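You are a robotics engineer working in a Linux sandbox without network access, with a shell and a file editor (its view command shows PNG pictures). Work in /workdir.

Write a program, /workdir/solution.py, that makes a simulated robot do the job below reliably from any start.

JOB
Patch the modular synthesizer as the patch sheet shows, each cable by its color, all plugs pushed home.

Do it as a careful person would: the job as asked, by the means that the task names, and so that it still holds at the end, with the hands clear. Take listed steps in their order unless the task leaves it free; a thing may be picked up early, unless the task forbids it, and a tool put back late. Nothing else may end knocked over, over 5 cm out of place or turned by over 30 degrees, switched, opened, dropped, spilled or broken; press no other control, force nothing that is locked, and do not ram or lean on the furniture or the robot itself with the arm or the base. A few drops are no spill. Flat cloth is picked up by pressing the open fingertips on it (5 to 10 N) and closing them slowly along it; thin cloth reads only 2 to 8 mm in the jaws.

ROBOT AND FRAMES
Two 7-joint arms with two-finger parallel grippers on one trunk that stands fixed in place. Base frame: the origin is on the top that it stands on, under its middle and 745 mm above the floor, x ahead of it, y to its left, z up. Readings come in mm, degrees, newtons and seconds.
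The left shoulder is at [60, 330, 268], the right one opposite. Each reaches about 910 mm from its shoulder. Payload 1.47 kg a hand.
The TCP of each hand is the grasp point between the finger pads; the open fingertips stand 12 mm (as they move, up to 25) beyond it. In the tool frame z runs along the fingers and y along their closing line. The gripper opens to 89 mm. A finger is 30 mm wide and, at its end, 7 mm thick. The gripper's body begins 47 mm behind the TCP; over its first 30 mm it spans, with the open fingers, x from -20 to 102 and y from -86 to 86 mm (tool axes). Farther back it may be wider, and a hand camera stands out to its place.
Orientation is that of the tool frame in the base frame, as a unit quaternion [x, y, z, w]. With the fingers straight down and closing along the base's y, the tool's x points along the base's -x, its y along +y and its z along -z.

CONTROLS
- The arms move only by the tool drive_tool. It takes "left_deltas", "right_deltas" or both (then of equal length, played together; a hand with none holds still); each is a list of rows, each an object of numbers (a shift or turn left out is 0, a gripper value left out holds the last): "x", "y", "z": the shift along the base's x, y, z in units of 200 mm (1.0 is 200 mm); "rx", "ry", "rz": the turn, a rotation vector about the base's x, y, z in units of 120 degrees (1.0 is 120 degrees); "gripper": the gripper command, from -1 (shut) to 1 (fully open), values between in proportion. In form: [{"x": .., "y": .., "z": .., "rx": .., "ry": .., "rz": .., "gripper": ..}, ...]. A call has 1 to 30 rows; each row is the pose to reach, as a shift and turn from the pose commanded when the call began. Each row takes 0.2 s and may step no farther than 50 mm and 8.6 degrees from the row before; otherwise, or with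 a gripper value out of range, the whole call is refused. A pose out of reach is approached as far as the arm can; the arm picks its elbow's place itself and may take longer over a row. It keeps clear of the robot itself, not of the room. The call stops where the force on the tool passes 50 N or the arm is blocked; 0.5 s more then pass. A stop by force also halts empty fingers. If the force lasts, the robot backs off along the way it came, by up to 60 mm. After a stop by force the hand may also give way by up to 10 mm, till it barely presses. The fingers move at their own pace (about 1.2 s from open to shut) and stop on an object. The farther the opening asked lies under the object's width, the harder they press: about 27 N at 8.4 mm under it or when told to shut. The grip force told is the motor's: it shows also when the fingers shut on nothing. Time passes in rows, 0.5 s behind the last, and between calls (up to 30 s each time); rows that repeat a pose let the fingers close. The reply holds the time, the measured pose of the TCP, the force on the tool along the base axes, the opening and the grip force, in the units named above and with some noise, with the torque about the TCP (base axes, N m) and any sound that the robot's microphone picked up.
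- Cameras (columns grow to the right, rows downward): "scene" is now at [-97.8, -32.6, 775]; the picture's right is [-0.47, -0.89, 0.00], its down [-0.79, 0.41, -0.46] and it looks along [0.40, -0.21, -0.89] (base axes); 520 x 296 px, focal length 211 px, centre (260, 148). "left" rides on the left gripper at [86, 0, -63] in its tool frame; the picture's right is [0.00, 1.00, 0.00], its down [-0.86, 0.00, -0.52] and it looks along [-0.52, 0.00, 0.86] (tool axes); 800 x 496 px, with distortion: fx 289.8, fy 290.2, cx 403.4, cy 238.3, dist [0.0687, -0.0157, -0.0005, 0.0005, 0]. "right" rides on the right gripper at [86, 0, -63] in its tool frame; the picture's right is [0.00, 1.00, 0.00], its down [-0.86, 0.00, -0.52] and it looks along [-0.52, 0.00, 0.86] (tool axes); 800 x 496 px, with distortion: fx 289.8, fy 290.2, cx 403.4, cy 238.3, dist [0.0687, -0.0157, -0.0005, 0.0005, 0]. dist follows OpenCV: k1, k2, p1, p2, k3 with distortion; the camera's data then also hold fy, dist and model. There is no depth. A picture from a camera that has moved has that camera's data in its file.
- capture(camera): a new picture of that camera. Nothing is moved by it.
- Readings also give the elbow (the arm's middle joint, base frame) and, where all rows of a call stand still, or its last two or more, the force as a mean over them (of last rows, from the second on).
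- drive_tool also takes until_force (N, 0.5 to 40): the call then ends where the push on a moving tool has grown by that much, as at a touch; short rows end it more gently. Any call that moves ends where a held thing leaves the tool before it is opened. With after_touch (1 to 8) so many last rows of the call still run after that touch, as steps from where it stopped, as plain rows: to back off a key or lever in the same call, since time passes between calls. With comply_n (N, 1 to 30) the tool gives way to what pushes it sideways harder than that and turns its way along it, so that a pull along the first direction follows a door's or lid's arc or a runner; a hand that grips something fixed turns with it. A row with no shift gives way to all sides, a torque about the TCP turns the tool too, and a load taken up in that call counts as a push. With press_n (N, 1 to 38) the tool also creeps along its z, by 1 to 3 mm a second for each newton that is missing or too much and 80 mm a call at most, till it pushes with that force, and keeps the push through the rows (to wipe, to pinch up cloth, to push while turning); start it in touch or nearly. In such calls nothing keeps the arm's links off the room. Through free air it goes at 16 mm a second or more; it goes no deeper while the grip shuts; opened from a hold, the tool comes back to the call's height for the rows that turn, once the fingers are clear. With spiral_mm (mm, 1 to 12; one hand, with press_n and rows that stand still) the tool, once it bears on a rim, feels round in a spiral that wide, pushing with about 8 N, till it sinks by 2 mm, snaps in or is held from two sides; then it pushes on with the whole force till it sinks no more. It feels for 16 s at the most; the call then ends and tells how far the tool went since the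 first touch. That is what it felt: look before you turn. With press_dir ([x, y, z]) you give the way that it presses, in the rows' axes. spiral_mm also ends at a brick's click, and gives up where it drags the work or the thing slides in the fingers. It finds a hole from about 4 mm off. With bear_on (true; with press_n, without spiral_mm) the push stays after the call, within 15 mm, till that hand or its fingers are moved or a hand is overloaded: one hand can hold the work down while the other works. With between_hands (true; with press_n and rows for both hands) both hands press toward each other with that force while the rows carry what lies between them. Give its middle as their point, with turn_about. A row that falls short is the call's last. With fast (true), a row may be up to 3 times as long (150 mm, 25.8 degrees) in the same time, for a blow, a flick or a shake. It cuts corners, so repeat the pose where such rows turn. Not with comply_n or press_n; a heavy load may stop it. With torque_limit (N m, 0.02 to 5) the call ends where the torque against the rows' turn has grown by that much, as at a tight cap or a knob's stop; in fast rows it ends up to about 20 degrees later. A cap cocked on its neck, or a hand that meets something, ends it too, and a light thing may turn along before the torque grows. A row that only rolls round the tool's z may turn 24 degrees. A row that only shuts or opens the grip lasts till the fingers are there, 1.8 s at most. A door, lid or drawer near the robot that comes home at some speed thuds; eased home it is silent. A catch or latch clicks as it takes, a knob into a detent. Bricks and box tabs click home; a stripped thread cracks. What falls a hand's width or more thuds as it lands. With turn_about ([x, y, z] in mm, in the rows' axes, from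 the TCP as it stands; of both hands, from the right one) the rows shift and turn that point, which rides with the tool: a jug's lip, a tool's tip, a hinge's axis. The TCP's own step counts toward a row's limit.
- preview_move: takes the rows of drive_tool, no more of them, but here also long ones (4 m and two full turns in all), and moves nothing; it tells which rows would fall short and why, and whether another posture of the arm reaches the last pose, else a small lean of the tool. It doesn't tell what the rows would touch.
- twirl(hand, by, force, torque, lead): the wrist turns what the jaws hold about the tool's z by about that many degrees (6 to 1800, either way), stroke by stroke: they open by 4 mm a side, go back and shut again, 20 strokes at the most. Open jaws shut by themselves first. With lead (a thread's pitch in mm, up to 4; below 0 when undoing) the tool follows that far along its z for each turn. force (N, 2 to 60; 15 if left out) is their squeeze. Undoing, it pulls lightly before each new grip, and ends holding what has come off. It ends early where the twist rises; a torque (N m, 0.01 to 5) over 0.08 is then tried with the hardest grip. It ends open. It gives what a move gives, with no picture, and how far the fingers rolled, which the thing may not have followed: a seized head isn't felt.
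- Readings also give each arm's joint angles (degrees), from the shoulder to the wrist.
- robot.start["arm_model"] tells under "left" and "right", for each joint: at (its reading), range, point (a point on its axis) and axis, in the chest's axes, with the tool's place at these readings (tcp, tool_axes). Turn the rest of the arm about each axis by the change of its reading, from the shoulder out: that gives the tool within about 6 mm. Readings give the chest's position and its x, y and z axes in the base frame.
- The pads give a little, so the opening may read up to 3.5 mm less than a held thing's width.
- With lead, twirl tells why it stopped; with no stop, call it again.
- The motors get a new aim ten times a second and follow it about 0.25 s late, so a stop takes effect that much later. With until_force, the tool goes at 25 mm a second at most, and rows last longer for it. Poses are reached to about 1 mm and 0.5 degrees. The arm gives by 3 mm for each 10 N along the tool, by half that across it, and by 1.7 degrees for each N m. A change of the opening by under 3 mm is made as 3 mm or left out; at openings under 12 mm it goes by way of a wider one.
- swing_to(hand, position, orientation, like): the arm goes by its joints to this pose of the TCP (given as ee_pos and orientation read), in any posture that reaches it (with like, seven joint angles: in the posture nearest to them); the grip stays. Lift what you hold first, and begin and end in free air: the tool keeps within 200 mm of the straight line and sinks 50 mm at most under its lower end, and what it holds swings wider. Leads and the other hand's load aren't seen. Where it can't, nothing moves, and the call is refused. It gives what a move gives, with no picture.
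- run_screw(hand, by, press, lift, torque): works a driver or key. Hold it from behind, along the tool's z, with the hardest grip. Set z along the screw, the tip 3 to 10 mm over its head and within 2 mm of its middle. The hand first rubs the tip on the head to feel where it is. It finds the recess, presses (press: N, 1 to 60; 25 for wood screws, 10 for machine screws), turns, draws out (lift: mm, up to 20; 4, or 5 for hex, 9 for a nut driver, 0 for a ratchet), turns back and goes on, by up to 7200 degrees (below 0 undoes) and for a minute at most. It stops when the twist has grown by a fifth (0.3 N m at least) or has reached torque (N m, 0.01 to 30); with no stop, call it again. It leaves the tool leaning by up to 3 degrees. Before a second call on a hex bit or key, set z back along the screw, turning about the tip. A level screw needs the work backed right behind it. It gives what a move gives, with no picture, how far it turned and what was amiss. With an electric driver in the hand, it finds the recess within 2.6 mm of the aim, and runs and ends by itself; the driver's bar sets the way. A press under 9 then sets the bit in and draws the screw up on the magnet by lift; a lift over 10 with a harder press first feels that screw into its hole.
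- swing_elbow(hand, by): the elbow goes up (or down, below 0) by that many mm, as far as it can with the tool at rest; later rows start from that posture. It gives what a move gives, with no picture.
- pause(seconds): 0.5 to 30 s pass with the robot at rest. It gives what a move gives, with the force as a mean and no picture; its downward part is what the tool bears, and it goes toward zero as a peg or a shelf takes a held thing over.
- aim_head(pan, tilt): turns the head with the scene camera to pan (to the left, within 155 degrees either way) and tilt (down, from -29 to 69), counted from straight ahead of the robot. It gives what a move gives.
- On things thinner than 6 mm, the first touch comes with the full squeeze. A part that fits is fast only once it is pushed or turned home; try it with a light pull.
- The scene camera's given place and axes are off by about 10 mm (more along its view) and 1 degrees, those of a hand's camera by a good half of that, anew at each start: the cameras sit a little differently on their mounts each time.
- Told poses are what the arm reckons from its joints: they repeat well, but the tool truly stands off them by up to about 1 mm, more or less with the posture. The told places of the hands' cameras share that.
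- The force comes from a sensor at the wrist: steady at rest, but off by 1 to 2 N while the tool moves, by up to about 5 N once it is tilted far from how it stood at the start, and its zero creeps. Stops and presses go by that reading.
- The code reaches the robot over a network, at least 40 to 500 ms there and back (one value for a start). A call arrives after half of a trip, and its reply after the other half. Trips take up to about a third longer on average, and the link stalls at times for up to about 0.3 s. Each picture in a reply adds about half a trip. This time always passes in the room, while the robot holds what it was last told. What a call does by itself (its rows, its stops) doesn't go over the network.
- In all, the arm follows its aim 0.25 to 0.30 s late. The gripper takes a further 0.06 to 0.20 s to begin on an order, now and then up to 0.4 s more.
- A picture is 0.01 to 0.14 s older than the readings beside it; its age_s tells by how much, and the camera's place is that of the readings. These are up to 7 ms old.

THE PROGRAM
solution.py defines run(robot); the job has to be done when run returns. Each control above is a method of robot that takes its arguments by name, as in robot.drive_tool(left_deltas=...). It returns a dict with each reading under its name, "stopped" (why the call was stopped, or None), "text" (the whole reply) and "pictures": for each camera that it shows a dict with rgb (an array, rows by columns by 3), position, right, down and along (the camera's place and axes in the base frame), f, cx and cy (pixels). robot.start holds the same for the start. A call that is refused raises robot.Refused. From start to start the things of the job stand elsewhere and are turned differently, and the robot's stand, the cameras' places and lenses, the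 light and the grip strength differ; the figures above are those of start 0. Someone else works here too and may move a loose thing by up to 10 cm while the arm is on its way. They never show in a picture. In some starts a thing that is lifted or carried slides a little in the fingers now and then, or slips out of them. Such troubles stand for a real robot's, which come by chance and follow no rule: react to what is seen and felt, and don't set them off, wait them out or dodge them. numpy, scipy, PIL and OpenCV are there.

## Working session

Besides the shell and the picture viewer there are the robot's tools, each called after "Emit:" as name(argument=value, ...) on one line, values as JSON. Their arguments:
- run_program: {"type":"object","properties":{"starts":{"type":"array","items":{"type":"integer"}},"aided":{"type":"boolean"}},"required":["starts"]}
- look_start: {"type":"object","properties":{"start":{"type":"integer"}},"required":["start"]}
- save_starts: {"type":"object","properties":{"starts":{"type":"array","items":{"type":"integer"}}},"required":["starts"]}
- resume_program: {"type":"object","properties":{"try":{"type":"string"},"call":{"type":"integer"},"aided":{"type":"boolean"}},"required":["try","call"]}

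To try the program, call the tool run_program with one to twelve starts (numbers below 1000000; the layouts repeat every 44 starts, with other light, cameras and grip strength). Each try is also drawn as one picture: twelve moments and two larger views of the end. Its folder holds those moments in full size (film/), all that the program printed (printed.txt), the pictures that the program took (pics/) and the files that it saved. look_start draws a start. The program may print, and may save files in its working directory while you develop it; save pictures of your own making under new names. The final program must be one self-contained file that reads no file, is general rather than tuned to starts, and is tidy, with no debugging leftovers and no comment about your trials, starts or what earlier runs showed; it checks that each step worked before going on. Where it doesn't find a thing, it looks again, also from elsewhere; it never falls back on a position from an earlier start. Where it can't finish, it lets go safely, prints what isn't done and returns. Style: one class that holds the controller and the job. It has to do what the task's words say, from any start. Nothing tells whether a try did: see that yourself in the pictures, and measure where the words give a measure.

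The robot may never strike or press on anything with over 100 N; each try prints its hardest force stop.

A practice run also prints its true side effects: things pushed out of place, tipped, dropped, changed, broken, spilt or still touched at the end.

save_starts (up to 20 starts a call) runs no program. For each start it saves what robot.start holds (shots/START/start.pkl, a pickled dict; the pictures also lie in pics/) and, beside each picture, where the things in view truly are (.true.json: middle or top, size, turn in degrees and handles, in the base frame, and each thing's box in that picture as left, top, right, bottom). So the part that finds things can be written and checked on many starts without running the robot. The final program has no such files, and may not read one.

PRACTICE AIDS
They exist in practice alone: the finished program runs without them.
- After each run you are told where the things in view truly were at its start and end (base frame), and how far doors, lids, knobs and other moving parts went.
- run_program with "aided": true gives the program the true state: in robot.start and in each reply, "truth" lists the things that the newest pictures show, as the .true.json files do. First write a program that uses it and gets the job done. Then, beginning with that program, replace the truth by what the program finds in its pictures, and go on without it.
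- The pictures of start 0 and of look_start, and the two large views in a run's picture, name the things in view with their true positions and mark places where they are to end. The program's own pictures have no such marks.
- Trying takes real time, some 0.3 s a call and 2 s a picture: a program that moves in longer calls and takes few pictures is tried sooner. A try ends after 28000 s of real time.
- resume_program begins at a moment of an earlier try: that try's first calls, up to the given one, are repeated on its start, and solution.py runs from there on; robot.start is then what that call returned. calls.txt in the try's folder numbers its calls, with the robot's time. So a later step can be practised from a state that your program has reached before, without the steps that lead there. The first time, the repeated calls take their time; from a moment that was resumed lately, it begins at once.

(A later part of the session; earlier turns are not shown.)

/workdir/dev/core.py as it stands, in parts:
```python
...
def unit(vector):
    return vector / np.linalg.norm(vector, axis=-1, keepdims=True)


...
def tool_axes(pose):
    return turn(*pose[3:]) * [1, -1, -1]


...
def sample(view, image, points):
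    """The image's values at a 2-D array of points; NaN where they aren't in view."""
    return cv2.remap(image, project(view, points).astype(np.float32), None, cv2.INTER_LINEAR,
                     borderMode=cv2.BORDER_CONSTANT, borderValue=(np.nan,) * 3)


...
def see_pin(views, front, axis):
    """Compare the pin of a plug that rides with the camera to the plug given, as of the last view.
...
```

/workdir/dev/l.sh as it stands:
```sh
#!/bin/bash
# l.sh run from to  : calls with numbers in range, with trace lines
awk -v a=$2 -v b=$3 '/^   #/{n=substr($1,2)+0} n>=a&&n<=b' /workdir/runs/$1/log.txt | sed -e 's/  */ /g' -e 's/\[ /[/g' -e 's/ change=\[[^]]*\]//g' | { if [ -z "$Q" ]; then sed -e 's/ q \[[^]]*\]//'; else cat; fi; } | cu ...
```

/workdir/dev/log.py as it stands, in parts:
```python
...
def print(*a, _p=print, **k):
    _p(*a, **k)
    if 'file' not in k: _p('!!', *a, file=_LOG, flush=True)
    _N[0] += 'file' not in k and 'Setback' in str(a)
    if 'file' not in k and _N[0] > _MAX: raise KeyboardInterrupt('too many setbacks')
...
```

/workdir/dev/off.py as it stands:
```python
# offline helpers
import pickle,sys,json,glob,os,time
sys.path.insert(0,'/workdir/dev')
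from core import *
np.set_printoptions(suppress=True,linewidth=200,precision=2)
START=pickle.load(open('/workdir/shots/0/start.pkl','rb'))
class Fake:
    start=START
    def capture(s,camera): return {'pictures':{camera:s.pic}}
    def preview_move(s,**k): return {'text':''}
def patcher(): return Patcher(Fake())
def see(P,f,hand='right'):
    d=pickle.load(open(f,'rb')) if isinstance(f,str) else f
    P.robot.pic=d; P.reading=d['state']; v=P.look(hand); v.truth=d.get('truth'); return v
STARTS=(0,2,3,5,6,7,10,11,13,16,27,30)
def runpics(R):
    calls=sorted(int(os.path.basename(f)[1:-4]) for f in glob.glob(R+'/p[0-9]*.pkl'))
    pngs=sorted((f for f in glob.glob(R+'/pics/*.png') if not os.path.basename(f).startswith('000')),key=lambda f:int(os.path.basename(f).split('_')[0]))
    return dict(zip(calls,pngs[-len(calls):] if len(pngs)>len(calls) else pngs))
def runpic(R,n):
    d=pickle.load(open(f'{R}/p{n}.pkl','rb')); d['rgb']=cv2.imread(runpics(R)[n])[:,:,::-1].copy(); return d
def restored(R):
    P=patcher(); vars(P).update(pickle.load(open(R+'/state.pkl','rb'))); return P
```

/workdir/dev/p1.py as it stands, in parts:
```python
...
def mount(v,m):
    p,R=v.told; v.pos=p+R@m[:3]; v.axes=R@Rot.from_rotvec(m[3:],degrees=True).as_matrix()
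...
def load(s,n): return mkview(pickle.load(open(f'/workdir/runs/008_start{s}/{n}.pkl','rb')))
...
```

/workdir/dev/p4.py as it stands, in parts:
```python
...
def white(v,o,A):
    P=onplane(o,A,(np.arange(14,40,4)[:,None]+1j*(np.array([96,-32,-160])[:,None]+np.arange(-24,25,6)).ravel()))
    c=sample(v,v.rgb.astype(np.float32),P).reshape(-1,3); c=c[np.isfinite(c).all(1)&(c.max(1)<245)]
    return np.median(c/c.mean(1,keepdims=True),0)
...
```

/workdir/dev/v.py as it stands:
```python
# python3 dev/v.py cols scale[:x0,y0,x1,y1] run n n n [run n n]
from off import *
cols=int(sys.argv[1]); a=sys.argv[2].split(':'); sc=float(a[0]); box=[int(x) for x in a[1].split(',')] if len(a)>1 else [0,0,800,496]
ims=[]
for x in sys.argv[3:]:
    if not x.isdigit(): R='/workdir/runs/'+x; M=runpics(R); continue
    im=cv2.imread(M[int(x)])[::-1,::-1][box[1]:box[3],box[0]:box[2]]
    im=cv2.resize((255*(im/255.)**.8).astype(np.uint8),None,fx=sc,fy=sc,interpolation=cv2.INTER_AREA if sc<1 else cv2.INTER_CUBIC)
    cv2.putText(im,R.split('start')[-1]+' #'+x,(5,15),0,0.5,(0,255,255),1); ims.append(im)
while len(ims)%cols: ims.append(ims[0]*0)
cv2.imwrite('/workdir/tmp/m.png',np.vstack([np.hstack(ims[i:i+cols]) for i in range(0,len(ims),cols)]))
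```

Emit:
run_program(starts=[16,22,23,24,25,26], aided=true)

```text
start 16: the program ran to its end; ended at 1144 s after 641 calls; force stops 0; side effects: none; picture: runs/023_start16/film.png
truly, at the start (base frame, mm): red synth cable middle [297.0, -5.0, 11.0]; red synth plug middle [187.0, 9.0, 14.0], turned -88.0 degrees; red synth plug middle [188.0, -25.0, 14.0], turned -88.0 degrees; yellow synth cable middle [314.0, -597.0, 11.0]; yellow synth plug middle [204.0, -583.0, 14.0], turned -88.0 degrees; yellow synth plug middle [205.0, -617.0, 14.0], turned -88.0 degrees; green synth cable middle [295.0, 63.0, 11.0]; green synth plug middle [186.0, 77.0, 14.0], turned -88.0 degrees; green synth plug middle [187.0, 43.0, 14.0], turned -88.0 degrees; blue synth cable middle [315.0, -665.0, 11.0]; blue synth plug middle [206.0, -651.0, 14.0], turned -88.0 degrees; blue synth plug middle [207.0, -685.0, 14.0], turned -88.0 degrees; pink synth cable middle [299.0, -73.0, 11.0]; pink synth plug middle [189.0, -59.0, 14.0], turned -88.0 degrees; pink synth plug middle [190.0, -93.0, 14.0], turned -88.0 degrees; yellow band t-shirt middle [312.0, 258.0, 35.0], its own corners (two of the hem, then the upper outer ends) [[354.0, 285.0, 1.0], [314.0, 248.0, 1.0], [199.0, 285.0, 1.0], [282.0, 294.0, 1.0]], the middle of its top edge [280.0, 279.0, 59.0], 16% lying open
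truly, at the end (base frame, mm): red synth cable middle [275.0, -358.0, 89.0]; red synth plug middle [252.0, -320.0, 65.0], turned 81.0 degrees; red synth plug middle [253.0, -352.0, 65.0], turned 84.0 degrees; yellow synth cable middle [262.0, -414.0, 78.0]; yellow synth plug middle [254.0, -384.0, 65.0], turned -80.0 degrees; green synth cable middle [251.0, -456.0, 79.0]; green synth plug middle [256.0, -448.0, 65.0], turned -61.0 degrees; blue synth cable middle [186.0, -296.0, 88.0]; blue synth plug middle [210.0, -369.0, 65.0], turned 89.0 degrees; blue synth plug middle [250.0, -224.0, 65.0], turned 123.0 degrees; pink synth cable middle [233.0, -286.0, 92.0]; pink synth plug middle [248.0, -160.0, 65.0], turned 81.0 degrees; pink synth plug middle [255.0, -416.0, 65.0], turned -120.0 degrees; synth kit board middle [285.0, -302.0, 5.0], turned -88.0 degrees; modular synthesizer middle [261.0, -336.0, 38.0], turned -88.0 degrees; yellow band t-shirt middle [312.0, 258.0, 35.0], its own corners (two of the hem, then the upper outer ends) [[354.0, 285.0, 1.0], [314.0, 248.0, 1.0], [199.0, 285.0, 1.0], [282.0, 294.0, 1.0]], the middle of its top edge [280.0, 279.0, 59.0], 16% lying open
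truly, parts that move: piano eighth octave c key slides from 0 (shut) to 10 (open) mm: -0 at the start, -0 to -0 on the way, -0 at the end; piano seventh octave b key slides from 0 (shut) to 10 (open) mm: -0 at the start, -0 to -0 on the way, -0 at the end; piano seventh octave a key slides from 0 (shut) to 10 (open) mm: -0 at the start, -0 to -0 on the way, -0 at the end; piano seventh octave g key slides from 0 (shut) to 10 (open) mm: -0 at the start, -0 to -0 on the way, -0 at the end; piano seventh octave g sharp key slides from 0 (shut) to 10 (open) mm: -0 at the start, -0 to -0 on the way, -0 at the end; piano seventh octave f key slides from 0 (shut) to 10 (open) mm: -0 at the start, -0 to -0 on the way, -0 at the end; piano seventh octave f sharp key slides from 0 (shut) to 10 (open) mm: -0 at the start, -0 to -0 on the way, -0 at the end; piano seventh octave e key slides from 0 (shut) to 10 (open) mm: -0 at the start, -0 to -0 on the way, -0 at the end
All cables are patched and pushed home.

start 22: the program ran to its end; ended at 1397 s after 789 calls; force stops 0; side effects: none; picture: runs/023_start22/film.png
truly, at the start (base frame, mm): red synth cable middle [294.0, 52.0, 11.0]; red synth plug middle [184.0, 63.0, 14.0], turned -87.0 degrees; red synth plug middle [186.0, 29.0, 14.0], turned -87.0 degrees; yellow synth cable middle [324.0, -540.0, 11.0]; yellow synth plug middle [214.0, -528.0, 14.0], turned -87.0 degrees; yellow synth plug middle [215.0, -562.0, 14.0], turned -87.0 degrees; green synth cable middle [291.0, 119.0, 11.0]; green synth plug middle [181.0, 131.0, 14.0], turned -87.0 degrees; green synth plug middle [183.0, 97.0, 14.0], turned -87.0 degrees; blue synth cable middle [327.0, -608.0, 11.0]; blue synth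 plug middle [217.0, -596.0, 14.0], turned -87.0 degrees; blue synth plug middle [219.0, -630.0, 14.0], turned -87.0 degrees; pink synth cable middle [297.0, -17.0, 11.0]; pink synth plug middle [188.0, -5.0, 14.0], turned -87.0 degrees; pink synth plug middle [189.0, -39.0, 14.0], turned -87.0 degrees; modular synthesizer middle [265.0, -280.0, 38.0], turned -87.0 degrees
truly, at the end (base frame, mm): red synth cable middle [275.0, -266.0, 87.0]; red synth plug middle [258.0, -296.0, 65.0], turned -89.0 degrees; red synth plug middle [256.0, -264.0, 65.0], turned 97.0 degrees; yellow synth cable middle [267.0, -358.0, 76.0]; yellow synth plug middle [260.0, -328.0, 65.0], turned -80.0 degrees; yellow synth plug middle [264.0, -424.0, 65.0], turned 93.0 degrees; green synth cable middle [191.0, -404.0, 94.0]; green synth plug middle [221.0, -442.0, 65.0], turned 55.0 degrees; green synth plug middle [263.0, -392.0, 65.0], turned 151.0 degrees; blue synth cable middle [253.0, -253.0, 80.0]; blue synth plug middle [252.0, -168.0, 65.0], turned 87.0 degrees; blue synth plug middle [215.0, -314.0, 65.0], turned 106.0 degrees; pink synth cable middle [250.0, -230.0, 101.0]; pink synth plug middle [261.0, -360.0, 65.0], turned -153.0 degrees; pink synth plug middle [249.0, -105.0, 65.0], turned -91.0 degrees; synth kit board middle [289.0, -246.0, 5.0], turned -87.0 degrees
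truly, parts that move: piano eighth octave c key slides from 0 (shut) to 10 (open) mm: -0 at the start, -0 to -0 on the way, -0 at the end; piano seventh octave b key slides from 0 (shut) to 10 (open) mm: -0 at the start, -0 to -0 on the way, -0 at the end; piano seventh octave a key slides from 0 (shut) to 10 (open) mm: -0 at the start, -0 to -0 on the way, -0 at the end; piano seventh octave g key slides from 0 (shut) to 10 (open) mm: -0 at the start, -0 to -0 on the way, -0 at the end; piano seventh octave a sharp key slides from 0 (shut) to 10 (open) mm: -0 at the start, -0 to -0 on the way, -0 at the end; piano seventh octave g sharp key slides from 0 (shut) to 10 (open) mm: -0 at the start, -0 to -0 on the way, -0 at the end; piano seventh octave f key slides from 0 (shut) to 10 (open) mm: -0 at the start, -0 to -0 on the way, -0 at the end
Setback: there is no plug in CLOCK GATE.
Setback: something lies beside the pink plug.
Setback: the right hand didn't get there (stopped in row 5 (right hand): the force on the tool changed by as much as was asked; the commanded pose now lies on the row's line, as far along as the tool got).
All cables are patched and pushed home.

start 23: the program ran to its end; ended at 1058 s after 632 calls; force stops 0; side effects: none; picture: runs/023_start23/film.png
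truly, at the start (base frame, mm): red synth cable middle [291.0, 38.0, 11.0]; red synth plug middle [182.0, 52.0, 14.0], turned -89.0 degrees; red synth plug middle [183.0, 19.0, 14.0], turned -89.0 degrees; yellow synth cable middle [304.0, -554.0, 11.0]; yellow synth plug middle [195.0, -539.0, 14.0], turned -89.0 degrees; yellow synth plug middle [195.0, -573.0, 14.0], turned -89.0 degrees; green synth cable middle [290.0, 106.0, 11.0]; green synth plug middle [180.0, 120.0, 14.0], turned -89.0 degrees; green synth plug middle [181.0, 86.0, 14.0], turned -89.0 degrees; blue synth cable middle [305.0, -622.0, 11.0]; blue synth plug middle [196.0, -607.0, 14.0], turned -89.0 degrees; blue synth plug middle [197.0, -641.0, 14.0], turned -89.0 degrees; pink synth cable middle [293.0, -30.0, 11.0]; pink synth plug middle [183.0, -16.0, 14.0], turned -89.0 degrees; pink synth plug middle [184.0, -49.0, 14.0], turned -89.0 degrees; patch sheet middle [564.0, -157.0, 133.0], turned -96.0 degrees
truly, at the end (base frame, mm): red synth cable middle [276.0, -277.0, 82.0]; red synth plug middle [245.0, -277.0, 65.0], turned 99.0 degrees; red synth plug middle [246.0, -309.0, 65.0], turned 111.0 degrees; yellow synth cable middle [267.0, -393.0, 75.0]; yellow synth plug middle [246.0, -341.0, 65.0], turned -65.0 degrees; green synth cable middle [250.0, -442.0, 74.0]; green synth plug middle [248.0, -405.0, 65.0], turned -47.0 degrees; green synth plug middle [205.0, -454.0, 65.0], turned 56.0 degrees; blue synth cable middle [199.0, -255.0, 84.0]; blue synth plug middle [202.0, -326.0, 65.0], turned -77.0 degrees; blue synth plug middle [243.0, -181.0, 65.0], turned 99.0 degrees; pink synth cable middle [227.0, -242.0, 90.0]; pink synth plug middle [241.0, -117.0, 65.0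], turned 98.0 degrees; pink synth plug middle [247.0, -373.0, 65.0], turned -120.0 degrees; synth kit board middle [278.0, -260.0, 5.0], turned -89.0 degrees; modular synthesizer middle [253.0, -293.0, 38.0], turned -89.0 degrees
truly, parts that move: piano eighth octave c key slides from 0 (shut) to 10 (open) mm: -0 at the start, -0 to -0 on the way, -0 at the end; piano seventh octave b key slides from 0 (shut) to 10 (open) mm: -0 at the start, -0 to -0 on the way, -0 at the end; piano seventh octave a key slides from 0 (shut) to 10 (open) mm: -0 at the start, -0 to -0 on the way, -0 at the end; piano seventh octave g key slides from 0 (shut) to 10 (open) mm: -0 at the start, -0 to -0 on the way, -0 at the end; piano seventh octave a sharp key slides from 0 (shut) to 10 (open) mm: -0 at the start, -0 to -0 on the way, -0 at the end; piano seventh octave g sharp key slides from 0 (shut) to 10 (open) mm: -0 at the start, -0 to -0 on the way, -0 at the end; piano seventh octave f key slides from 0 (shut) to 10 (open) mm: -0 at the start, -0 to -0 on the way, -0 at the end; piano seventh octave e key slides from 0 (shut) to 10 (open) mm: -0 at the start, -0 to -0 on the way, -0 at the end
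All cables are patched and pushed home.

start 24: the program ran to its end; ended at 1336 s after 744 calls; force stops 0; side effects: none; picture: runs/023_start24/film.png
truly, at the start (base frame, mm): red synth cable middle [319.0, 36.0, 11.0]; yellow synth cable middle [309.0, -557.0, 11.0]; yellow synth plug middle [200.0, -538.0, 14.0], turned -91.0 degrees; yellow synth plug middle [199.0, -571.0, 14.0], turned -91.0 degrees; green synth cable middle [320.0, 103.0, 11.0]; blue synth cable middle [307.0, -625.0, 11.0]; blue synth plug middle [198.0, -606.0, 14.0], turned -91.0 degrees; blue synth plug middle [198.0, -640.0, 14.0], turned -91.0 degrees; pink synth cable middle [318.0, -33.0, 11.0]; patch sheet middle [580.0, -170.0, 133.0], turned -90.0 degrees; synth kit board middle [294.0, -261.0, 5.0], turned -91.0 degrees; modular synthesizer middle [268.0, -294.0, 38.0], turned -91.0 degrees
truly, at the end (base frame, mm): red synth cable middle [286.0, -284.0, 96.0]; red synth plug middle [259.0, -310.0, 65.0], turned -82.0 degrees; red synth plug middle [260.0, -278.0, 65.0], turned 105.0 degrees; yellow synth cable middle [260.0, -388.0, 78.0]; yellow synth plug middle [259.0, -342.0, 65.0], turned -65.0 degrees; yellow synth plug middle [257.0, -438.0, 65.0], turned 102.0 degrees; green synth cable middle [256.0, -424.0, 74.0]; green synth plug middle [258.0, -406.0, 65.0], turned -60.0 degrees; green synth plug middle [213.0, -453.0, 65.0], turned 68.0 degrees; blue synth cable middle [257.0, -277.0, 76.0]; blue synth plug middle [215.0, -325.0, 65.0], turned 100.0 degrees; blue synth plug middle [262.0, -182.0, 65.0], turned -74.0 degrees; pink synth cable middle [235.0, -241.0, 125.0]; pink synth plug middle [258.0, -374.0, 65.0], turned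 -8.0 degrees; pink synth plug middle [263.0, -118.0, 65.0], turned 171.0 degrees; synth kit board middle [293.0, -261.0, 5.0], turned -91.0 degrees
truly, parts that move: piano eighth octave c key slides from 0 (shut) to 10 (open) mm: -0 at the start, -0 to -0 on the way, -0 at the end; piano seventh octave b key slides from 0 (shut) to 10 (open) mm: -0 at the start, -0 to -0 on the way, -0 at the end; piano seventh octave a key slides from 0 (shut) to 10 (open) mm: -0 at the start, -0 to -0 on the way, -0 at the end; piano seventh octave g key slides from 0 (shut) to 10 (open) mm: -0 at the start, -0 to -0 on the way, -0 at the end; piano seventh octave a sharp key slides from 0 (shut) to 10 (open) mm: -0 at the start, -0 to -0 on the way, -0 at the end; piano seventh octave g sharp key slides from 0 (shut) to 10 (open) mm: -0 at the start, -0 to -0 on the way, -0 at the end; piano seventh octave f key slides from 0 (shut) to 10 (open) mm: -0 at the start, -0 to -0 on the way, -0 at the end; piano seventh octave e key slides from 0 (shut) to 10 (open) mm: -0 at the start, -0 to -0 on the way, -0 at the end
Setback: the pin doesn't find CLOCK GATE.
All cables are patched and pushed home.

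start 25: the program ran to its end; ended at 1160 s after 656 calls; force stops 0; side effects: none; picture: runs/023_start25/film.png
truly, at the start (base frame, mm): red synth cable middle [301.0, 41.0, 11.0]; yellow synth cable middle [293.0, -552.0, 11.0]; yellow synth plug middle [184.0, -533.0, 14.0], turned -91.0 degrees; yellow synth plug middle [184.0, -567.0, 14.0], turned -91.0 degrees; green synth cable middle [302.0, 108.0, 11.0]; green synth plug middle [193.0, 127.0, 14.0], turned -91.0 degrees; green synth plug middle [192.0, 93.0, 14.0], turned -91.0 degrees; blue synth cable middle [292.0, -620.0, 11.0]; blue synth plug middle [183.0, -601.0, 14.0], turned -91.0 degrees; blue synth plug middle [183.0, -635.0, 14.0], turned -91.0 degrees; pink synth cable middle [300.0, -28.0, 11.0]; patch sheet middle [564.0, -181.0, 133.0], turned -93.0 degrees
truly, at the end (base frame, mm): red synth cable middle [269.0, -303.0, 82.0]; red synth plug middle [244.0, -272.0, 65.0], turned 84.0 degrees; red synth plug middle [243.0, -305.0, 65.0], turned 100.0 degrees; yellow synth cable middle [241.0, -391.0, 76.0]; yellow synth plug middle [243.0, -336.0, 65.0], turned -65.0 degrees; yellow synth plug middle [241.0, -432.0, 65.0], turned 89.0 degrees; green synth cable middle [222.0, -413.0, 76.0]; green synth plug middle [242.0, -400.0, 65.0], turned -63.0 degrees; green synth plug middle [197.0, -447.0, 65.0], turned 51.0 degrees; blue synth cable middle [204.0, -248.0, 83.0]; blue synth plug middle [199.0, -320.0, 65.0], turned -75.0 degrees; blue synth plug middle [245.0, -176.0, 65.0], turned 79.0 degrees; pink synth cable middle [235.0, -229.0, 99.0]; pink synth plug middle [246.0, -113.0, 65.0], turned 83.0 degrees; pink synth plug middle [242.0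, -368.0, 65.0], turned -121.0 degrees; synth kit board middle [277.0, -256.0, 5.0], turned -91.0 degrees
truly, parts that move: piano eighth octave c key slides from 0 (shut) to 10 (open) mm: -0 at the start, -0 to -0 on the way, -0 at the end; piano seventh octave b key slides from 0 (shut) to 10 (open) mm: -0 at the start, -0 to -0 on the way, -0 at the end; piano seventh octave a key slides from 0 (shut) to 10 (open) mm: -0 at the start, -0 to -0 on the way, -0 at the end; piano seventh octave a sharp key slides from 0 (shut) to 10 (open) mm: -0 at the start, -0 to -0 on the way, -0 at the end; piano seventh octave g key slides from 0 (shut) to 10 (open) mm: -0 at the start, -0 to -0 on the way, -0 at the end; piano seventh octave f key slides from 0 (shut) to 10 (open) mm: -0 at the start, -0 to -0 on the way, -0 at the end; piano seventh octave g sharp key slides from 0 (shut) to 10 (open) mm: -0 at the start, -0 to -0 on the way, -0 at the end
All cables are patched and pushed home.

start 26: the program ran to its end; ended at 1148 s after 630 calls; force stops 0; side effects: none; picture: runs/023_start26/film.png
truly, at the start (base frame, mm): red synth cable middle [305.0, 35.0, 11.0]; red synth plug middle [195.0, 50.0, 14.0], turned -89.0 degrees; red synth plug middle [196.0, 16.0, 14.0], turned -89.0 degrees; yellow synth cable middle [316.0, -557.0, 11.0]; yellow synth plug middle [206.0, -542.0, 14.0], turned -89.0 degrees; yellow synth plug middle [207.0, -576.0, 14.0], turned -89.0 degrees; green synth cable middle [303.0, 103.0, 11.0]; green synth plug middle [194.0, 118.0, 14.0], turned -89.0 degrees; green synth plug middle [195.0, 84.0, 14.0], turned -89.0 degrees; blue synth cable middle [316.0, -625.0, 11.0]; blue synth plug middle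 [207.0, -610.0, 14.0], turned -89.0 degrees; blue synth plug middle [208.0, -644.0, 14.0], turned -89.0 degrees; pink synth cable middle [306.0, -33.0, 11.0]; pink synth plug middle [197.0, -18.0, 14.0], turned -89.0 degrees; pink synth plug middle [197.0, -52.0, 14.0], turned -89.0 degrees; patch sheet middle [576.0, -221.0, 133.0], turned -91.0 degrees
truly, at the end (base frame, mm): red synth cable middle [286.0, -308.0, 83.0]; red synth plug middle [257.0, -280.0, 65.0], turned 107.0 degrees; red synth plug middle [258.0, -312.0, 65.0], turned 110.0 degrees; yellow synth cable middle [264.0, -376.0, 76.0]; yellow synth plug middle [259.0, -344.0, 65.0], turned -62.0 degrees; green synth cable middle [261.0, -420.0, 76.0]; green synth plug middle [260.0, -408.0, 65.0], turned -63.0 degrees; blue synth cable middle [212.0, -257.0, 84.0]; blue synth plug middle [214.0, -329.0, 65.0], turned -85.0 degrees; blue synth plug middle [256.0, -184.0, 65.0], turned 100.0 degrees; pink synth cable middle [241.0, -244.0, 90.0]; pink synth plug middle [255.0, -120.0, 65.0], turned 98.0 degrees; pink synth plug middle [259.0, -376.0, 65.0], turned -118.0 degrees; synth kit board middle [290.0, -262.0, 5.0], turned -89.0 degrees; modular synthesizer middle [266.0, -296.0, 38.0], turned -89.0 degrees; yellow band t-shirt middle [312.0, 308.0, 35.0], its own corners (two of the hem, then the upper outer ends) [[354.0, 334.0, 1.0], [314.0, 297.0, 1.0], [199.0, 335.0, 1.0], [282.0, 344.0, 1.0]], the middle of its top edge [280.0, 329.0, 59.0], 16% lying open
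truly, parts that move: piano eighth octave c key slides from 0 (shut) to 10 (open) mm: -0 at the start, -0 to -0 on the way, -0 at the end; piano seventh octave b key slides from 0 (shut) to 10 (open) mm: -0 at the start, -0 to -0 on the way, -0 at the end; piano seventh octave a key slides from 0 (shut) to 10 (open) mm: -0 at the start, -0 to -0 on the way, -0 at the end; piano seventh octave g key slides from 0 (shut) to 10 (open) mm: -0 at the start, -0 to -0 on the way, -0 at the end
All cables are patched and pushed home.
```

```bash
cd /workdir; python3 dev/sum.py 023 | cut -c1-700; python3 dev/st.py 023 | awk '/==|False|seat/ || /w[0-4]\./ || /w5\.[0-4]/' | cut -c1-150
```

```text
023_start16 t1143 B30 j13 L6,-1 B30 j2 R30 j5 R30s j6 Y30 j10 Y30 j7 P30 j0 P30 j8 G30 j14 L6,-0 G40-s j9
     snaps [21, 14, 15, 17, 18, 14, 18, 15, 23, 7] spirals [4, 5, 3, 4, 12, 6]
023_start22 t1397 B30 j2 B30 j13 R30 j5 R R30 j6 R Y30 j10 Y30 j7 P30 j0 P30 j8 [#509 there is no plug in CLOCK GATE.] P30 [#526 something lies beside the pink plug.] ASIDE#547 DRAW#559 j0 P30 j8 L6,-0 G30 j14 G40-s j9 L1,0 [#762 the right hand didn't get there (stopped in row 5 (right hand): the force on the tool changed by as much as was asked; the commanded pose now lies on the row's line, as far along as the tool got).]
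     snaps [15, 21, 9, 11, 20, 17, 15, 11, 21, 14, 14] spirals [10, 4, 4, 3, 18, 11, 10, 8, 3, 5]
023_start23 t1058 B30 j2 B30 j13 R30 j5 R30 j6 Y30 j10 Y30 j7 R L6,-1 P30 j0 P30 j8 G30 j14 L7,-1 G40-s j9 L2,2
     snaps [9, 10, 8, 14, 18, 19, 18, 17, 8, 17] spirals [9, 13]
023_start24 t1335 B30 j13 B30 j2 L0,-1 R30 j5 L4,3 R R30 j6 L0,-0 Y30 j10 Y30 j7 L1,1 R P30 j0 L-24,-25,0 miss#448 miss#463 miss#478 miss#493 [#494 the pin doesn't find CLOCK GATE.] P40 j0 P30s j8 G30 j14 L4,4 G40-s j9 L3,2
     snaps [15, 9, 23, 15, 15, 17, 20, 9, 17, 14] spirals [8, 10, 14, 18, 11]
023_start25 t1160 B30 j2 B30 j13 R30 j5 R30 j6 Y30 j10 L6,0 Y40 j7 R P30 j0 P30 j8 R G30 j14 L6,-1 G40-s j9
     snaps [10, 19, 16, 20, 10, 37, 24, 13, 23, 11] spirals [14, 4, 11, 4, 4, 5]
023_start26 t1147 B30 j2 B30 j13 R30 j5 R30 j6 Y30 j10 Y30 j7 P30 j0 P40 j8 L-0,0 G30 j14 G40 j9
     snaps [22, 15, 23, 13, 19, 12, 19, 14, 15, 14] spirals [4, 4, 4, 6, 5, 5, 4, 4, 6, 3]
== 023_start16
     seat 54.1 0.97 65.0 True
     seat 53.2 0.85 65.0 True
== 023_start22
     seat 55.9 0.94 65.0 True
== 023_start23
     seat 56.1 0.79 65.0 True
     seat 53.5 0.72 65.0 True
== 023_start24
#443 pin 0 30 q4.0 T1 L-24,-25,0 y -2.1 [0.2 0.2 7.2] 3s w-0.2 False
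#458 pin 0 30 q-0.8 T1 L-1 y -2.1 [-2.7  0.3  8.3] 3s w-0.1 False
#473 pin 0 30 q0.2 T1 L1 y -2.1 [2.8 0.5 8. ] 3s w0.0 False
#488 pin 0 30 q-0.7 T1 L0 y -2.2 [ 0.1 -0.2  8.8] 3s w0.0 False
     seat 56.0 0.96 65.0 True
== 023_start25
     seat 56.3 0.93 65.0 True
     seat 54.1 0.76 65.0 True
== 023_start26
     seat 52.6 0.86 65.0 True
```

```bash
cd /workdir; dev/l.sh 023_start24 405 496 | cut -c1-190 | grep -v PIC
```

```text
 #405 t720 r7 [293.7 -545.3 270.1] [-0.3 -0.1 0.3] F [0. 0.3 -0.2] o 18.9 
 #406 t722 r1 [293.9 -545.3 270.3] [-0.3 0. 0.2] F [0. 0.3 -0.2] o 88.3 
 #408 t724 r9 [299. -294.8 269.1] [0.2 -0.1 -0.2] F [-0.2 -0.2 0.1] o 88.3 
 #410 t727 r9 [303.4 -24.8 270.1] [-0.2 0.2 0.1] F [-0.2 0. 0.2] o 88.3 
< overview 
 seen {'pink': 257, 'blue': -1, 'red': 20, 'yellow': -100, 'green': 386}
< plan_station {tip=-66.0+342.0j way=1.0+0.0j floor=9.00 jack=0 cost=2.00}
 #412 t730 r5 [305. 26.3 184.7] [0.2 -0.1 -0.1] F [-0.1 0.2 0.1] o 88.3 
 #414 t732 r4 [268.4 -38.1 200.5] [-0.3 -0.2 0. ] F [-0.1 0.1 0.3] o 88.3 
 #416 t734 r4 [302.4 -103.6 185. ] [0.3 0.2 0.3] F [-0.2 0.3 0.1] o 88.3 
< pick_out ({colour=pink front=[197. -47.8 14. ] axis=[-1.0, 0.016, -0.0] views=3 quality=0.9207279}, {colour=pink front=[197.6 -13.6 14. ] axis=[-0.999, 0.041, -0.0] views=3 quality=0.92523
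 truth [([209.0, -14.0, 14.0], -92.0, 90), ([208.0, -48.0, 14.0], -91.0, 90)]
> take ({colour=pink front=[197.6 -13.6 14. ] axis=[-0.999, 0.041, -0.0] views=3 quality=0.92523384}, (30, 30, 0, False, 3.00))
 #419 t741 r1 [302.3 -103.2 185. ] [0.3 0.2 0.2] F [-0.2 0.2 0.1] o 31.7 
 #420 t746 r22 [268.3 -48.2 229.7] [140.5 -0.1 0. ] F [0. -0.1 0. ] o 31.7 
 #421 t750 r16 [226.7 -15.4 70.2] [177.7 -60.2 -0.4] F [-0.2 0.3 0.1] o 31.7 
 fit {colour=pink front=[197.3 -13.8 14. ] axis=[-0.999, 0.044, -0.0] views=1 quality=0.961023}
 fit {colour=pink front=[231.6 -15.3 14. ] axis=[0.999, -0.041, 0.0] views=1 quality=0.8107294}
 #423 t752 r1 [227.4 -15.4 70.8] [177.7 -59.9 -0.4] F [0. 0.2 0.2] o 18.9 
 #424 t753 r2 [227.3 -14.6 46.3] [177.5 -60.2 0.3] F [0.1 0.3 0.1] o 18.9 
 #425 t756 r10 [228.1 -14.7 34.5] [177.6 -59.9 -0.2] F [0.5 0.2 0.7] o 18.9 {'until_force': 3.0} STOP 10 the force on the tool changed by as much as was asked; the commanded pose now lies on
 #426 t757 r1 [227.3 -15.5 34.9] [177.6 -59.9 -0.2] F [0. 0.3 -0.1] o 18.9 
 #427 t758 r1 [227.3 -15.5 34.7] [177.6 -59.9 -0.2] F [0.1 0.5 0.4] o 9.6 
 #428 t759 r3 [226.8 -15.6 65. ] [177.6 -59.9 -0.2] F [0.2 0. -0.3] o 9.6 
 held {colour=pink front=[-3.6 0. 36.8] axis=[0.501, -0.0, 0.865]}
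> lay_out ([197. -47.8 14. ], {tip=-66.0+342.0j way=1.0+0.0j floor=9.00 jack=0 cost=2.00})
 #429 t778 r12 [230.1 -47.6 505.6] [177.5 -0. -0.1] F [0.1 -0.1 -0.6] o 9.6 {'until_force': 7} 
 #430 t783 r22 [249.5 40.1 504.3] [13.8 -0. 0.1] F [0.2 0. -0.7] o 9.6 
 #431 t784 r2 [250.9 47.7 505.7] [-0.7 -0.1 0. ] F [-0.1 0.1 -0.1] o 9.6 
 #432 t787 r9 [249.7 47.7 400.3] [-1. -0. -0.1] F [0.2 -0.1 -0.2] o 9.6 
 #433 t792 r22 [389.9 -14.8 202.5] [-1.1 -0.1 0.2] F [0. 0. -0.3] o 9.6 
 #434 t794 r5 [387.4 -75.5 185. ] [-1.1 0.1 -0.2] F [-0.1 -0.2 -0.4] o 9.6 
> plug_in (0)
 #435 t796 r8 [284.7 -99.1 153.9] [-0.9 18.5 0.2] F [0.1 -0.2 -0.3] o 9.6 
 #437 t797 r1 [283.2 -106.9 144.2] [-1. 11.6 -0.1] F [0. 0.1 -0.2] o 9.6 
 #439 t799 r2 [283.6 -126.8 133.1] [-0.9 24.1 0. ] F [0. 0.1 -0.2] o 9.6 
 #441 t800 r1 [284. -118.3 123.6] [-1. 29.8 -0.1] F [-0.2 0.2 -0.2] o 9.6 
< see_held {colour=pink front=[252.9 -117.9 94. ] axis=[-0.417, 0.005, -0.909] quality=4.02} raw lean -24,-25,0 y -2.1
 truth [([262.0, -118.0, 105.0], 100.0, 1), ([210.0, 26.0, 14.0], 69.0, 90)]
< aim [262. -118.5 55. ]
< cover (5, 3)
> set_pin (0, [277.9 -118.3 94.9 -1. 5.1 0. ], 0)
 #443 t803 r5 [277.5 -118. 112.7] [-0.9 5.3 0.1] F [-0.2 -0.2 0. ] o 9.6 
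 #444 t806 r19 [278.1 -118.1 102.1] [-0.9 5.3 0.1] F [-0.2 -0.1 0.2] o 9.6 {'until_force': 5.0} STOP 12 the force on the tool changed by as much as was asked; the commanded pose now lies on 
 #445 t807 r1 [278.1 -118.1 102.1] [-0.9 5.3 0.1] F [0. -0.1 0.2] o 9.6 
 #446 t808 r1 [277.7 -116.2 102.2] [-0.9 5.4 0.1] F [-0.2 -0.3 -0.1] o 9.6 
 #447 t809 r1 [277.8 -119.8 102.4] [-1. 5.4 0.1] F [-0.1 0. -0.1] o 9.6 
 #448 t810 r1 [277.4 -118.3 102.3] [-0.9 5.3 0.1] F [-0.4 -0.2 0.5] o 9.6 
< set_pin False
 #449 t811 r3 [277.4 -118.1 127.9] [-0.9 5.3 0.1] F [-0.1 -0.1 -0.3] o 9.6 
 #450 t812 r3 [278.2 -97.9 164. ] [-1. 18.1 0.2] F [0.6 0.1 -0.5] o 9.6 
 #452 t813 r1 [278.6 -108.3 153.6] [-1. 12.1 0. ] F [-0.4 0. -0.4] o 9.6 
 #454 t815 r2 [277.5 -125.6 142.8] [-1.2 23.8 -0.3] F [-0.1 -0.1 -0.2] o 9.6 
 #456 t816 r1 [278. -118.8 132.7] [-1. 29.9 -0. ] F [-0.1 0. -0.3] o 9.6 
< see_held {colour=pink front=[247.2 -118.3 104. ] axis=[-0.419, 0.007, -0.908] quality=-0.85} raw lean -1 y -2.1
 truth [([256.0, -119.0, 114.0], 99.0, 1), ([210.0, 26.0, 14.0], 63.0, 90)]
< aim [261.4 -118.2 55. ]
< cover (0, 0)
> set_pin (0, [277.3 -118. 94. -1. 5.1 0. ], -3)
 #458 t819 r5 [274.7 -118. 111.9] [-0.9 5.2 -0. ] F [-0.1 -0.1 -0.3] o 9.6 
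 #459 t822 r19 [274.6 -117.7 102.3] [-0.9 5.3 -0. ] F [-0.1 0. 0.5] o 9.6 {'until_force': 5.0} STOP 12 the force on the tool changed by as much as was asked; the commanded pose now lies on t
 #460 t823 r1 [274.6 -117.7 102.3] [-0.9 5.3 -0. ] F [-0.1 -0.1 0.3] o 9.6 
 #461 t824 r1 [274.2 -116.2 102.3] [-0.9 5.3 -0. ] F [-0.2 -0.2 0.3] o 9.6 
 #462 t824 r1 [273.8 -120.1 102.3] [-1. 5.3 -0. ] F [-0.2 0. 0.1] o 9.6 
 #463 t825 r1 [274.3 -117.6 102. ] [-0.9 5.3 -0. ] F [-0.2 -0.1 -0.3] o 9.6 
< set_pin False
 #464 t827 r3 [273.7 -118.3 127.4] [-0.9 5.3 -0. ] F [0. 0. -0.6] o 9.6 
 #465 t828 r3 [278.1 -97.2 162.8] [-0.8 18.2 0.1] F [0. 0. 0.] o 9.6 
 #467 t829 r1 [278.6 -108.7 152.9] [-1.2 11.8 -0. ] F [0.1 0. -0.4] o 9.6 
 #469 t831 r2 [278.5 -126.1 142.4] [-1.3 23.9 -0. ] F [-0.3 0. -0.4] o 9.6 
 #471 t832 r1 [277.8 -118.4 132.1] [-1.1 30.3 -0.1] F [-0.1 0. -0.4] o 9.6 
< see_held {colour=pink front=[246.7 -117.9 103.4] axis=[-0.425, 0.007, -0.905] quality=0.21} raw lean 1 y -2.1
 truth [([256.0, -118.0, 114.0], 99.0, 1), ([209.0, 25.0, 14.0], 56.0, 90)]
< aim [261.6 -118.3 55. ]
< cover (0, 0)
> set_pin (0, [277.5 -118.2 94.2 -1. 5.1 0. ], 3)
 #473 t835 r5 [279.9 -118.2 111.6] [-0.9 4.8 -0. ] F [-0.2 -0.1 -0.2] o 9.6 
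 #474 t838 r18 [280.3 -117.7 102.2] [-0.9 4.9 -0.2] F [-0.3 -0.4 0.6] o 9.6 {'until_force': 5.0} STOP 11 the force on the tool changed by as much as was asked; the commanded pose now lies on
 #475 t839 r1 [280.3 -117.7 102.2] [-0.9 4.9 -0.2] F [-0.3 -0.3 0.2] o 9.6 
 #476 t840 r1 [279.8 -116.1 102.2] [-0.9 4.9 -0. ] F [-0.2 -0.3 -0.2] o 9.6 
 #477 t840 r1 [280.3 -119.7 102.2] [-0.9 4.9 -0. ] F [-0.2 0. -0.2] o 9.6 
 #478 t841 r1 [279.8 -118. 102.1] [-0.9 4.9 -0.2] F [-0.2 0. -0.4] o 9.6 
< set_pin False
 #479 t843 r3 [279.9 -117.8 127.7] [-0.9 4.9 -0. ] F [-0.2 -0.1 -0.3] o 9.6 
 #480 t844 r3 [278.4 -99.3 162.7] [-0.7 18.4 0.5] F [-0.1 -0.1 -0.5] o 9.6 
 #482 t845 r1 [278.1 -107.4 153.4] [-1.1 11.9 -0.2] F [-0.2 -0.1 -0.3] o 9.6 
 #484 t847 r2 [278.2 -126.2 142.4] [-1.3 23.9 -0.3] F [-0.1 -0.2 -0.4] o 9.6 
 #486 t848 r1 [277.9 -118.6 131.8] [-0.9 30. 0.4] F [0. -0.4 -0.5] o 9.6 
< see_held {colour=pink front=[247.3 -117.9 103.6] axis=[-0.421, 0.013, -0.907] quality=-0.72} raw lean 0 y -2.2
 truth [([256.0, -118.0, 114.0], 99.0, 1), ([208.0, 25.0, 14.0], 53.0, 90)]
< aim [261.8 -118.2 55. ]
< cover (0, 0)
> set_pin (0, [277.7 -118.3 93.5 -1. 5.1 0. ], 0)
 #488 t850 r5 [277.5 -118. 111.3] [-1. 4.8 -0.2] F [-0.3 -0.4 -0.3] o 9.6 
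 #489 t853 r19 [277.8 -118.5 102.3] [-1. 5.4 -0. ] F [-0.6 -0.4 0.4] o 9.6 {'until_force': 5.0} STOP 11 the force on the tool changed by as much as was asked; the commanded pose now lies on 
 #490 t854 r1 [277.8 -118.5 102.3] [-1. 5.4 -0. ] F [-0.3 -0.4 0.1] o 9.6 
 #491 t855 r1 [277.9 -116. 102. ] [-1. 5.4 -0. ] F [-0.4 -0.4 -0.4] o 9.6 
 #492 t856 r1 [277.6 -119.7 102.1] [-1. 5.4 -0. ] F [-0.3 -0.1 -0.3] o 9.6 
 #493 t857 r1 [277.5 -118.4 102.2] [-1. 5.4 -0. ] F [-0.2 -0.2 -0.1] o 9.6 
< set_pin False
 #494 t858 r3 [278. -118.5 127.4] [-1. 5.4 -0. ] F [-0.3 -0.2 -0.5] o 9.6 
!! Setback: the pin doesn't find CLOCK GATE.
> release ()
 #495 t866 r6 [387.9 -75. 184.4] [-0.9 -0.2 -0.2] F [-0.4 -0.3 -0.4] o 9.6 {'until_force': 7} 
> put_down ()
 #496 t873 r30 [387.1 -75.3 56.4] [-0.8 -0.2 -0.2] F [-0.3 -0.2 0. ] o 9.6 {'until_force': 3.0} STOP 27 the force on the tool changed by as much as was asked; the commanded pose now lies on 
```

```bash
cd /workdir; python3 dev/v.py 3 1.6:250,60,560,330 023_start24 436 442 457 472 487 502 2>&1 | tail -2
```

```text
                  ~^^^^^^^^
KeyError: 502
```

```bash
cd /workdir; python3 dev/v.py 3 2.2:290,120,520,330 023_start24 436 438 440 442 457 487 2>&1 | tail -2; cat dev/t21.py; cat dev/t13.py
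```

```text
from off import *
import itertools, core
H=pickle.load(open('/workdir/tmp/held5.pkl','rb')); P=patcher(); R=[]
for shift in (0,-5,5):
  R=[]
  for h in H:
    P.mount['right']=h['mount']; P.white['right']=h['white']; vs=[see(P,d) for d in h['ds']]
    pose=P.pose(); A=tool_axes(pose); a0=unit(h['held'][1])
    P.held=SimpleNamespace(colour=h['colour'],front=h['held'][0]+shift*a0,axis=a0); unseen=''
    try: P.see_held(vs,True)
    except RuntimeError as e: unseen='UNSEEN'
    f=pose[:3]+A@P.held.front; a=A@P.held.axis; e=f-11*a-np.array(h['T'][0]); lean=np.degrees(np.arcsin(P.held.axis[0])-np.arcsin(a0[0]))
    if h['lean']<10: R.append((e@a,lean))
    if unseen or abs(lean)>0 or abs(e@a+0.7)>1.5 or h['lean']>4: print(h['R'],h['n'],h['colour'][:3],'true',h['lean'],f'lean {lean:.0f} along {e@a:.1f}',unseen)
  print(shift,np.mean(R,0),np.std(R,0))
# collect in-hand sightings (first per grasp) with the held estimate from the take -> tmp/held5.pkl
from t4 import *
import ast
out=[]
for R in sorted(glob.glob('/workdir/runs/018_*')+glob.glob('/workdir/runs/02*')):
    if not os.path.exists(R+'/log.txt'): continue
    try: P,L=setup(R)
    except Exception: continue
    L=L.split('\n'); M=runpics(R); pics=[]; held=None; k=0
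    for i,l in enumerate(L):
        m=re.match(r'   #(\d+) PIC',l)
        if m: pics.append(int(m[1]))
        if l.startswith('> take'): g=l[l.rfind('(')+1:][:2]
        if l.startswith('> draw_out'): g='dr'; held=None
        if l.startswith('  held'): held=[vec(x) for x in re.findall(r'=\[(.*?)\]',l)]; k=0
        if l.startswith('< see_held') and L[i+1].startswith('  truth') and held:
            fr=vec(re.search(r'front=\[(.*?)\]',l)[1]); c=re.search(r'colour=(\w+)',l)[1]
            T=[t for t in ast.literal_eval(L[i+1][8:]) if np.linalg.norm(np.array(t[0])-fr)<25]
            if not T: continue
            ds=[]
            for n in pics[-4:]:
                d=pickle.load(open(f'{R}/p{n}.pkl','rb')); d['rgb']=cv2.imread(M[n])[:,:,::-1].copy(); ds.append(d)
            out.append(dict(R=R.split('/')[-1],n=pics[-1],g=g,k=k,colour=c,held=held,T=T[0],lean=T[0][2]-{'30':0,'40':10,'48':18,'dr':0}[g],ds=ds,mount=P.mount['right'],white=P.white['right'])); k+=1
pickle.dump(out,open('/workdir/tmp/held5.pkl','wb')); print(len(out))
```

View /workdir/tmp/m.png

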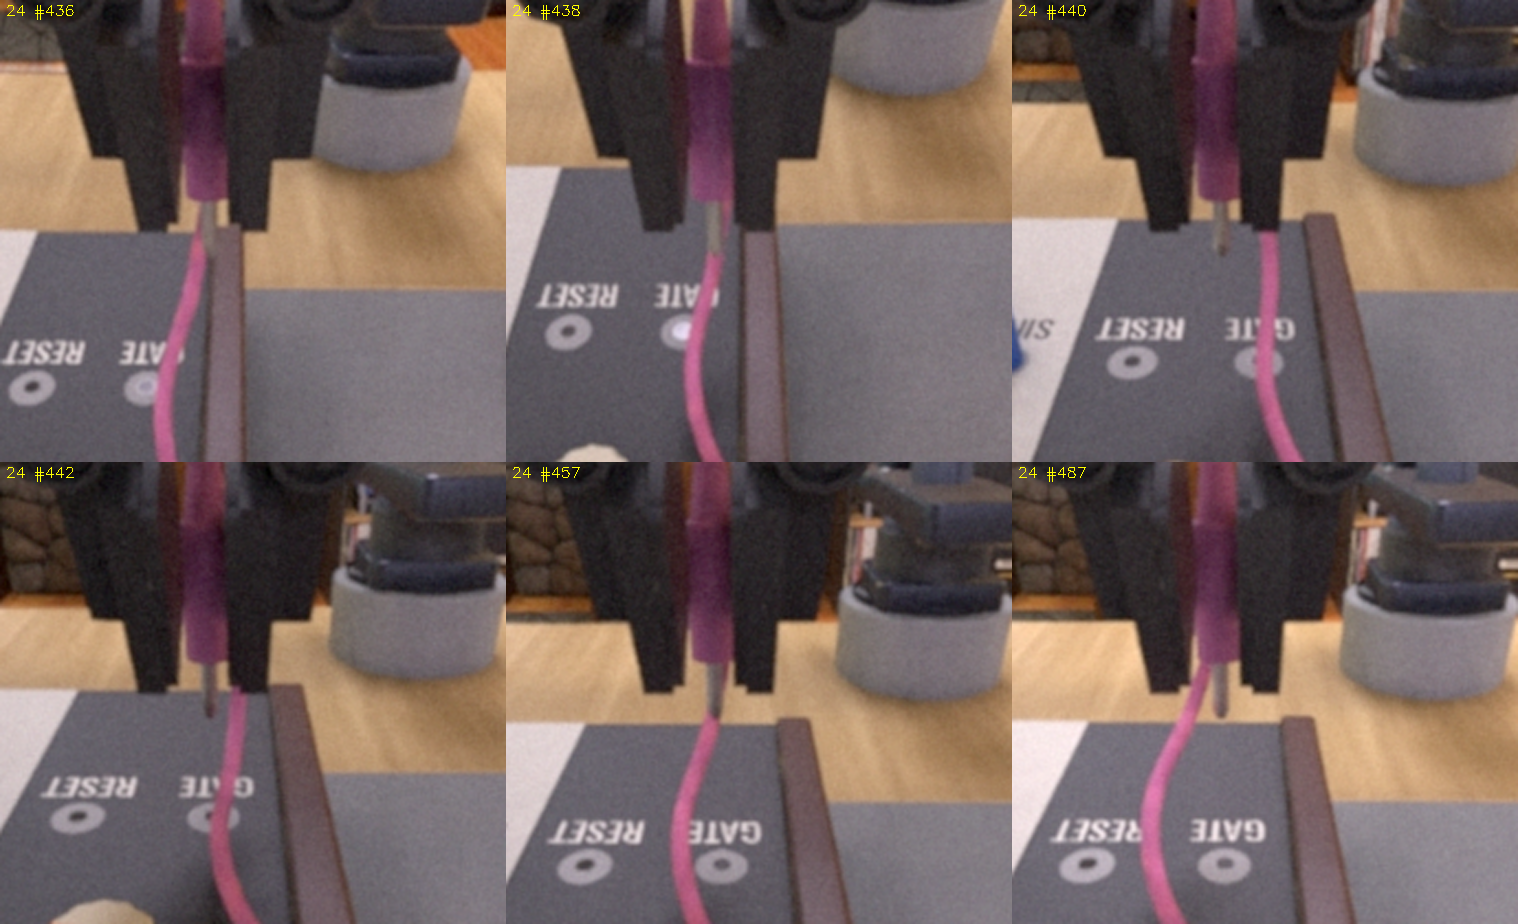

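```bash
cd /workdir/dev; python3 t13.py; cat > t28.py <<'EOF'
from off import *
import core
H=pickle.load(open('/workdir/tmp/held5.pkl','rb')); P=patcher(); ims=[]
for h in H:
  if h['R']=='023_start24' and h['n'] in (442,457,487):
    P.mount['right']=h['mount']; P.white['right']=h['white']; vs=[see(P,d) for d in h['ds']]
    pose=P.pose(); A=tool_axes(pose); a0=unit(h['held'][1])
    for sh in (0,2,4): print(h['n'],sh,see_pin(vs,pose[:3]+A@(h['held'][0]+sh*a0),A@a0))
    front,axis=pose[:3]+A@h['held'][0],A@a0
    along, across = np.arange(-12, 30, 0.125), np.arange(-6, 6.1, 0.125)
    sight = unit(front - vs[-1].place)
    points = front + along[:, None, None] * axis + np.outer(across, unit(np.cross(sight, axis)))
    ims+=[sample(vs[-1],v.rgb,points)[...,::-1] for v in vs]+[np.full((len(along),10,3),255)]
im=np.hstack(ims).clip(0,255).astype(np.uint8); im[96,::4]=255; im[96+112,::4]=255
cv2.imwrite('/workdir/tmp/m.png',cv2.resize(im,None,fx=1.5,fy=1.5))
EOF
python3 t28.py
```

```text
240
442 0 (np.float64(-2.6230564017837503), np.float64(-2.125), np.float64(-24.44436720714374))
442 2 (np.float64(-3.9535028606275135), np.float64(0.875), None)
442 4 (np.float64(-6.033949319471276), np.float64(0.875), None)
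457 0 (np.float64(-2.6548400195693125), np.float64(0.625), np.float64(0.24871086580469343))
457 2 (np.float64(-4.735429326366881), np.float64(0.625), np.float64(0.6034222616952529))
457 4 (np.float64(-6.8160186331644494), np.float64(0.75), np.float64(0.9458995648555387))
487 0 (np.float64(-2.799242329545555), np.float64(0.625), np.float64(0.33526267898608964))
487 2 (np.float64(-4.879980924615252), np.float64(0.625), np.float64(0.6876095409211269))
487 4 (np.float64(-6.9607195196849485), np.float64(0.5), np.float64(1.0278324629979145))
```

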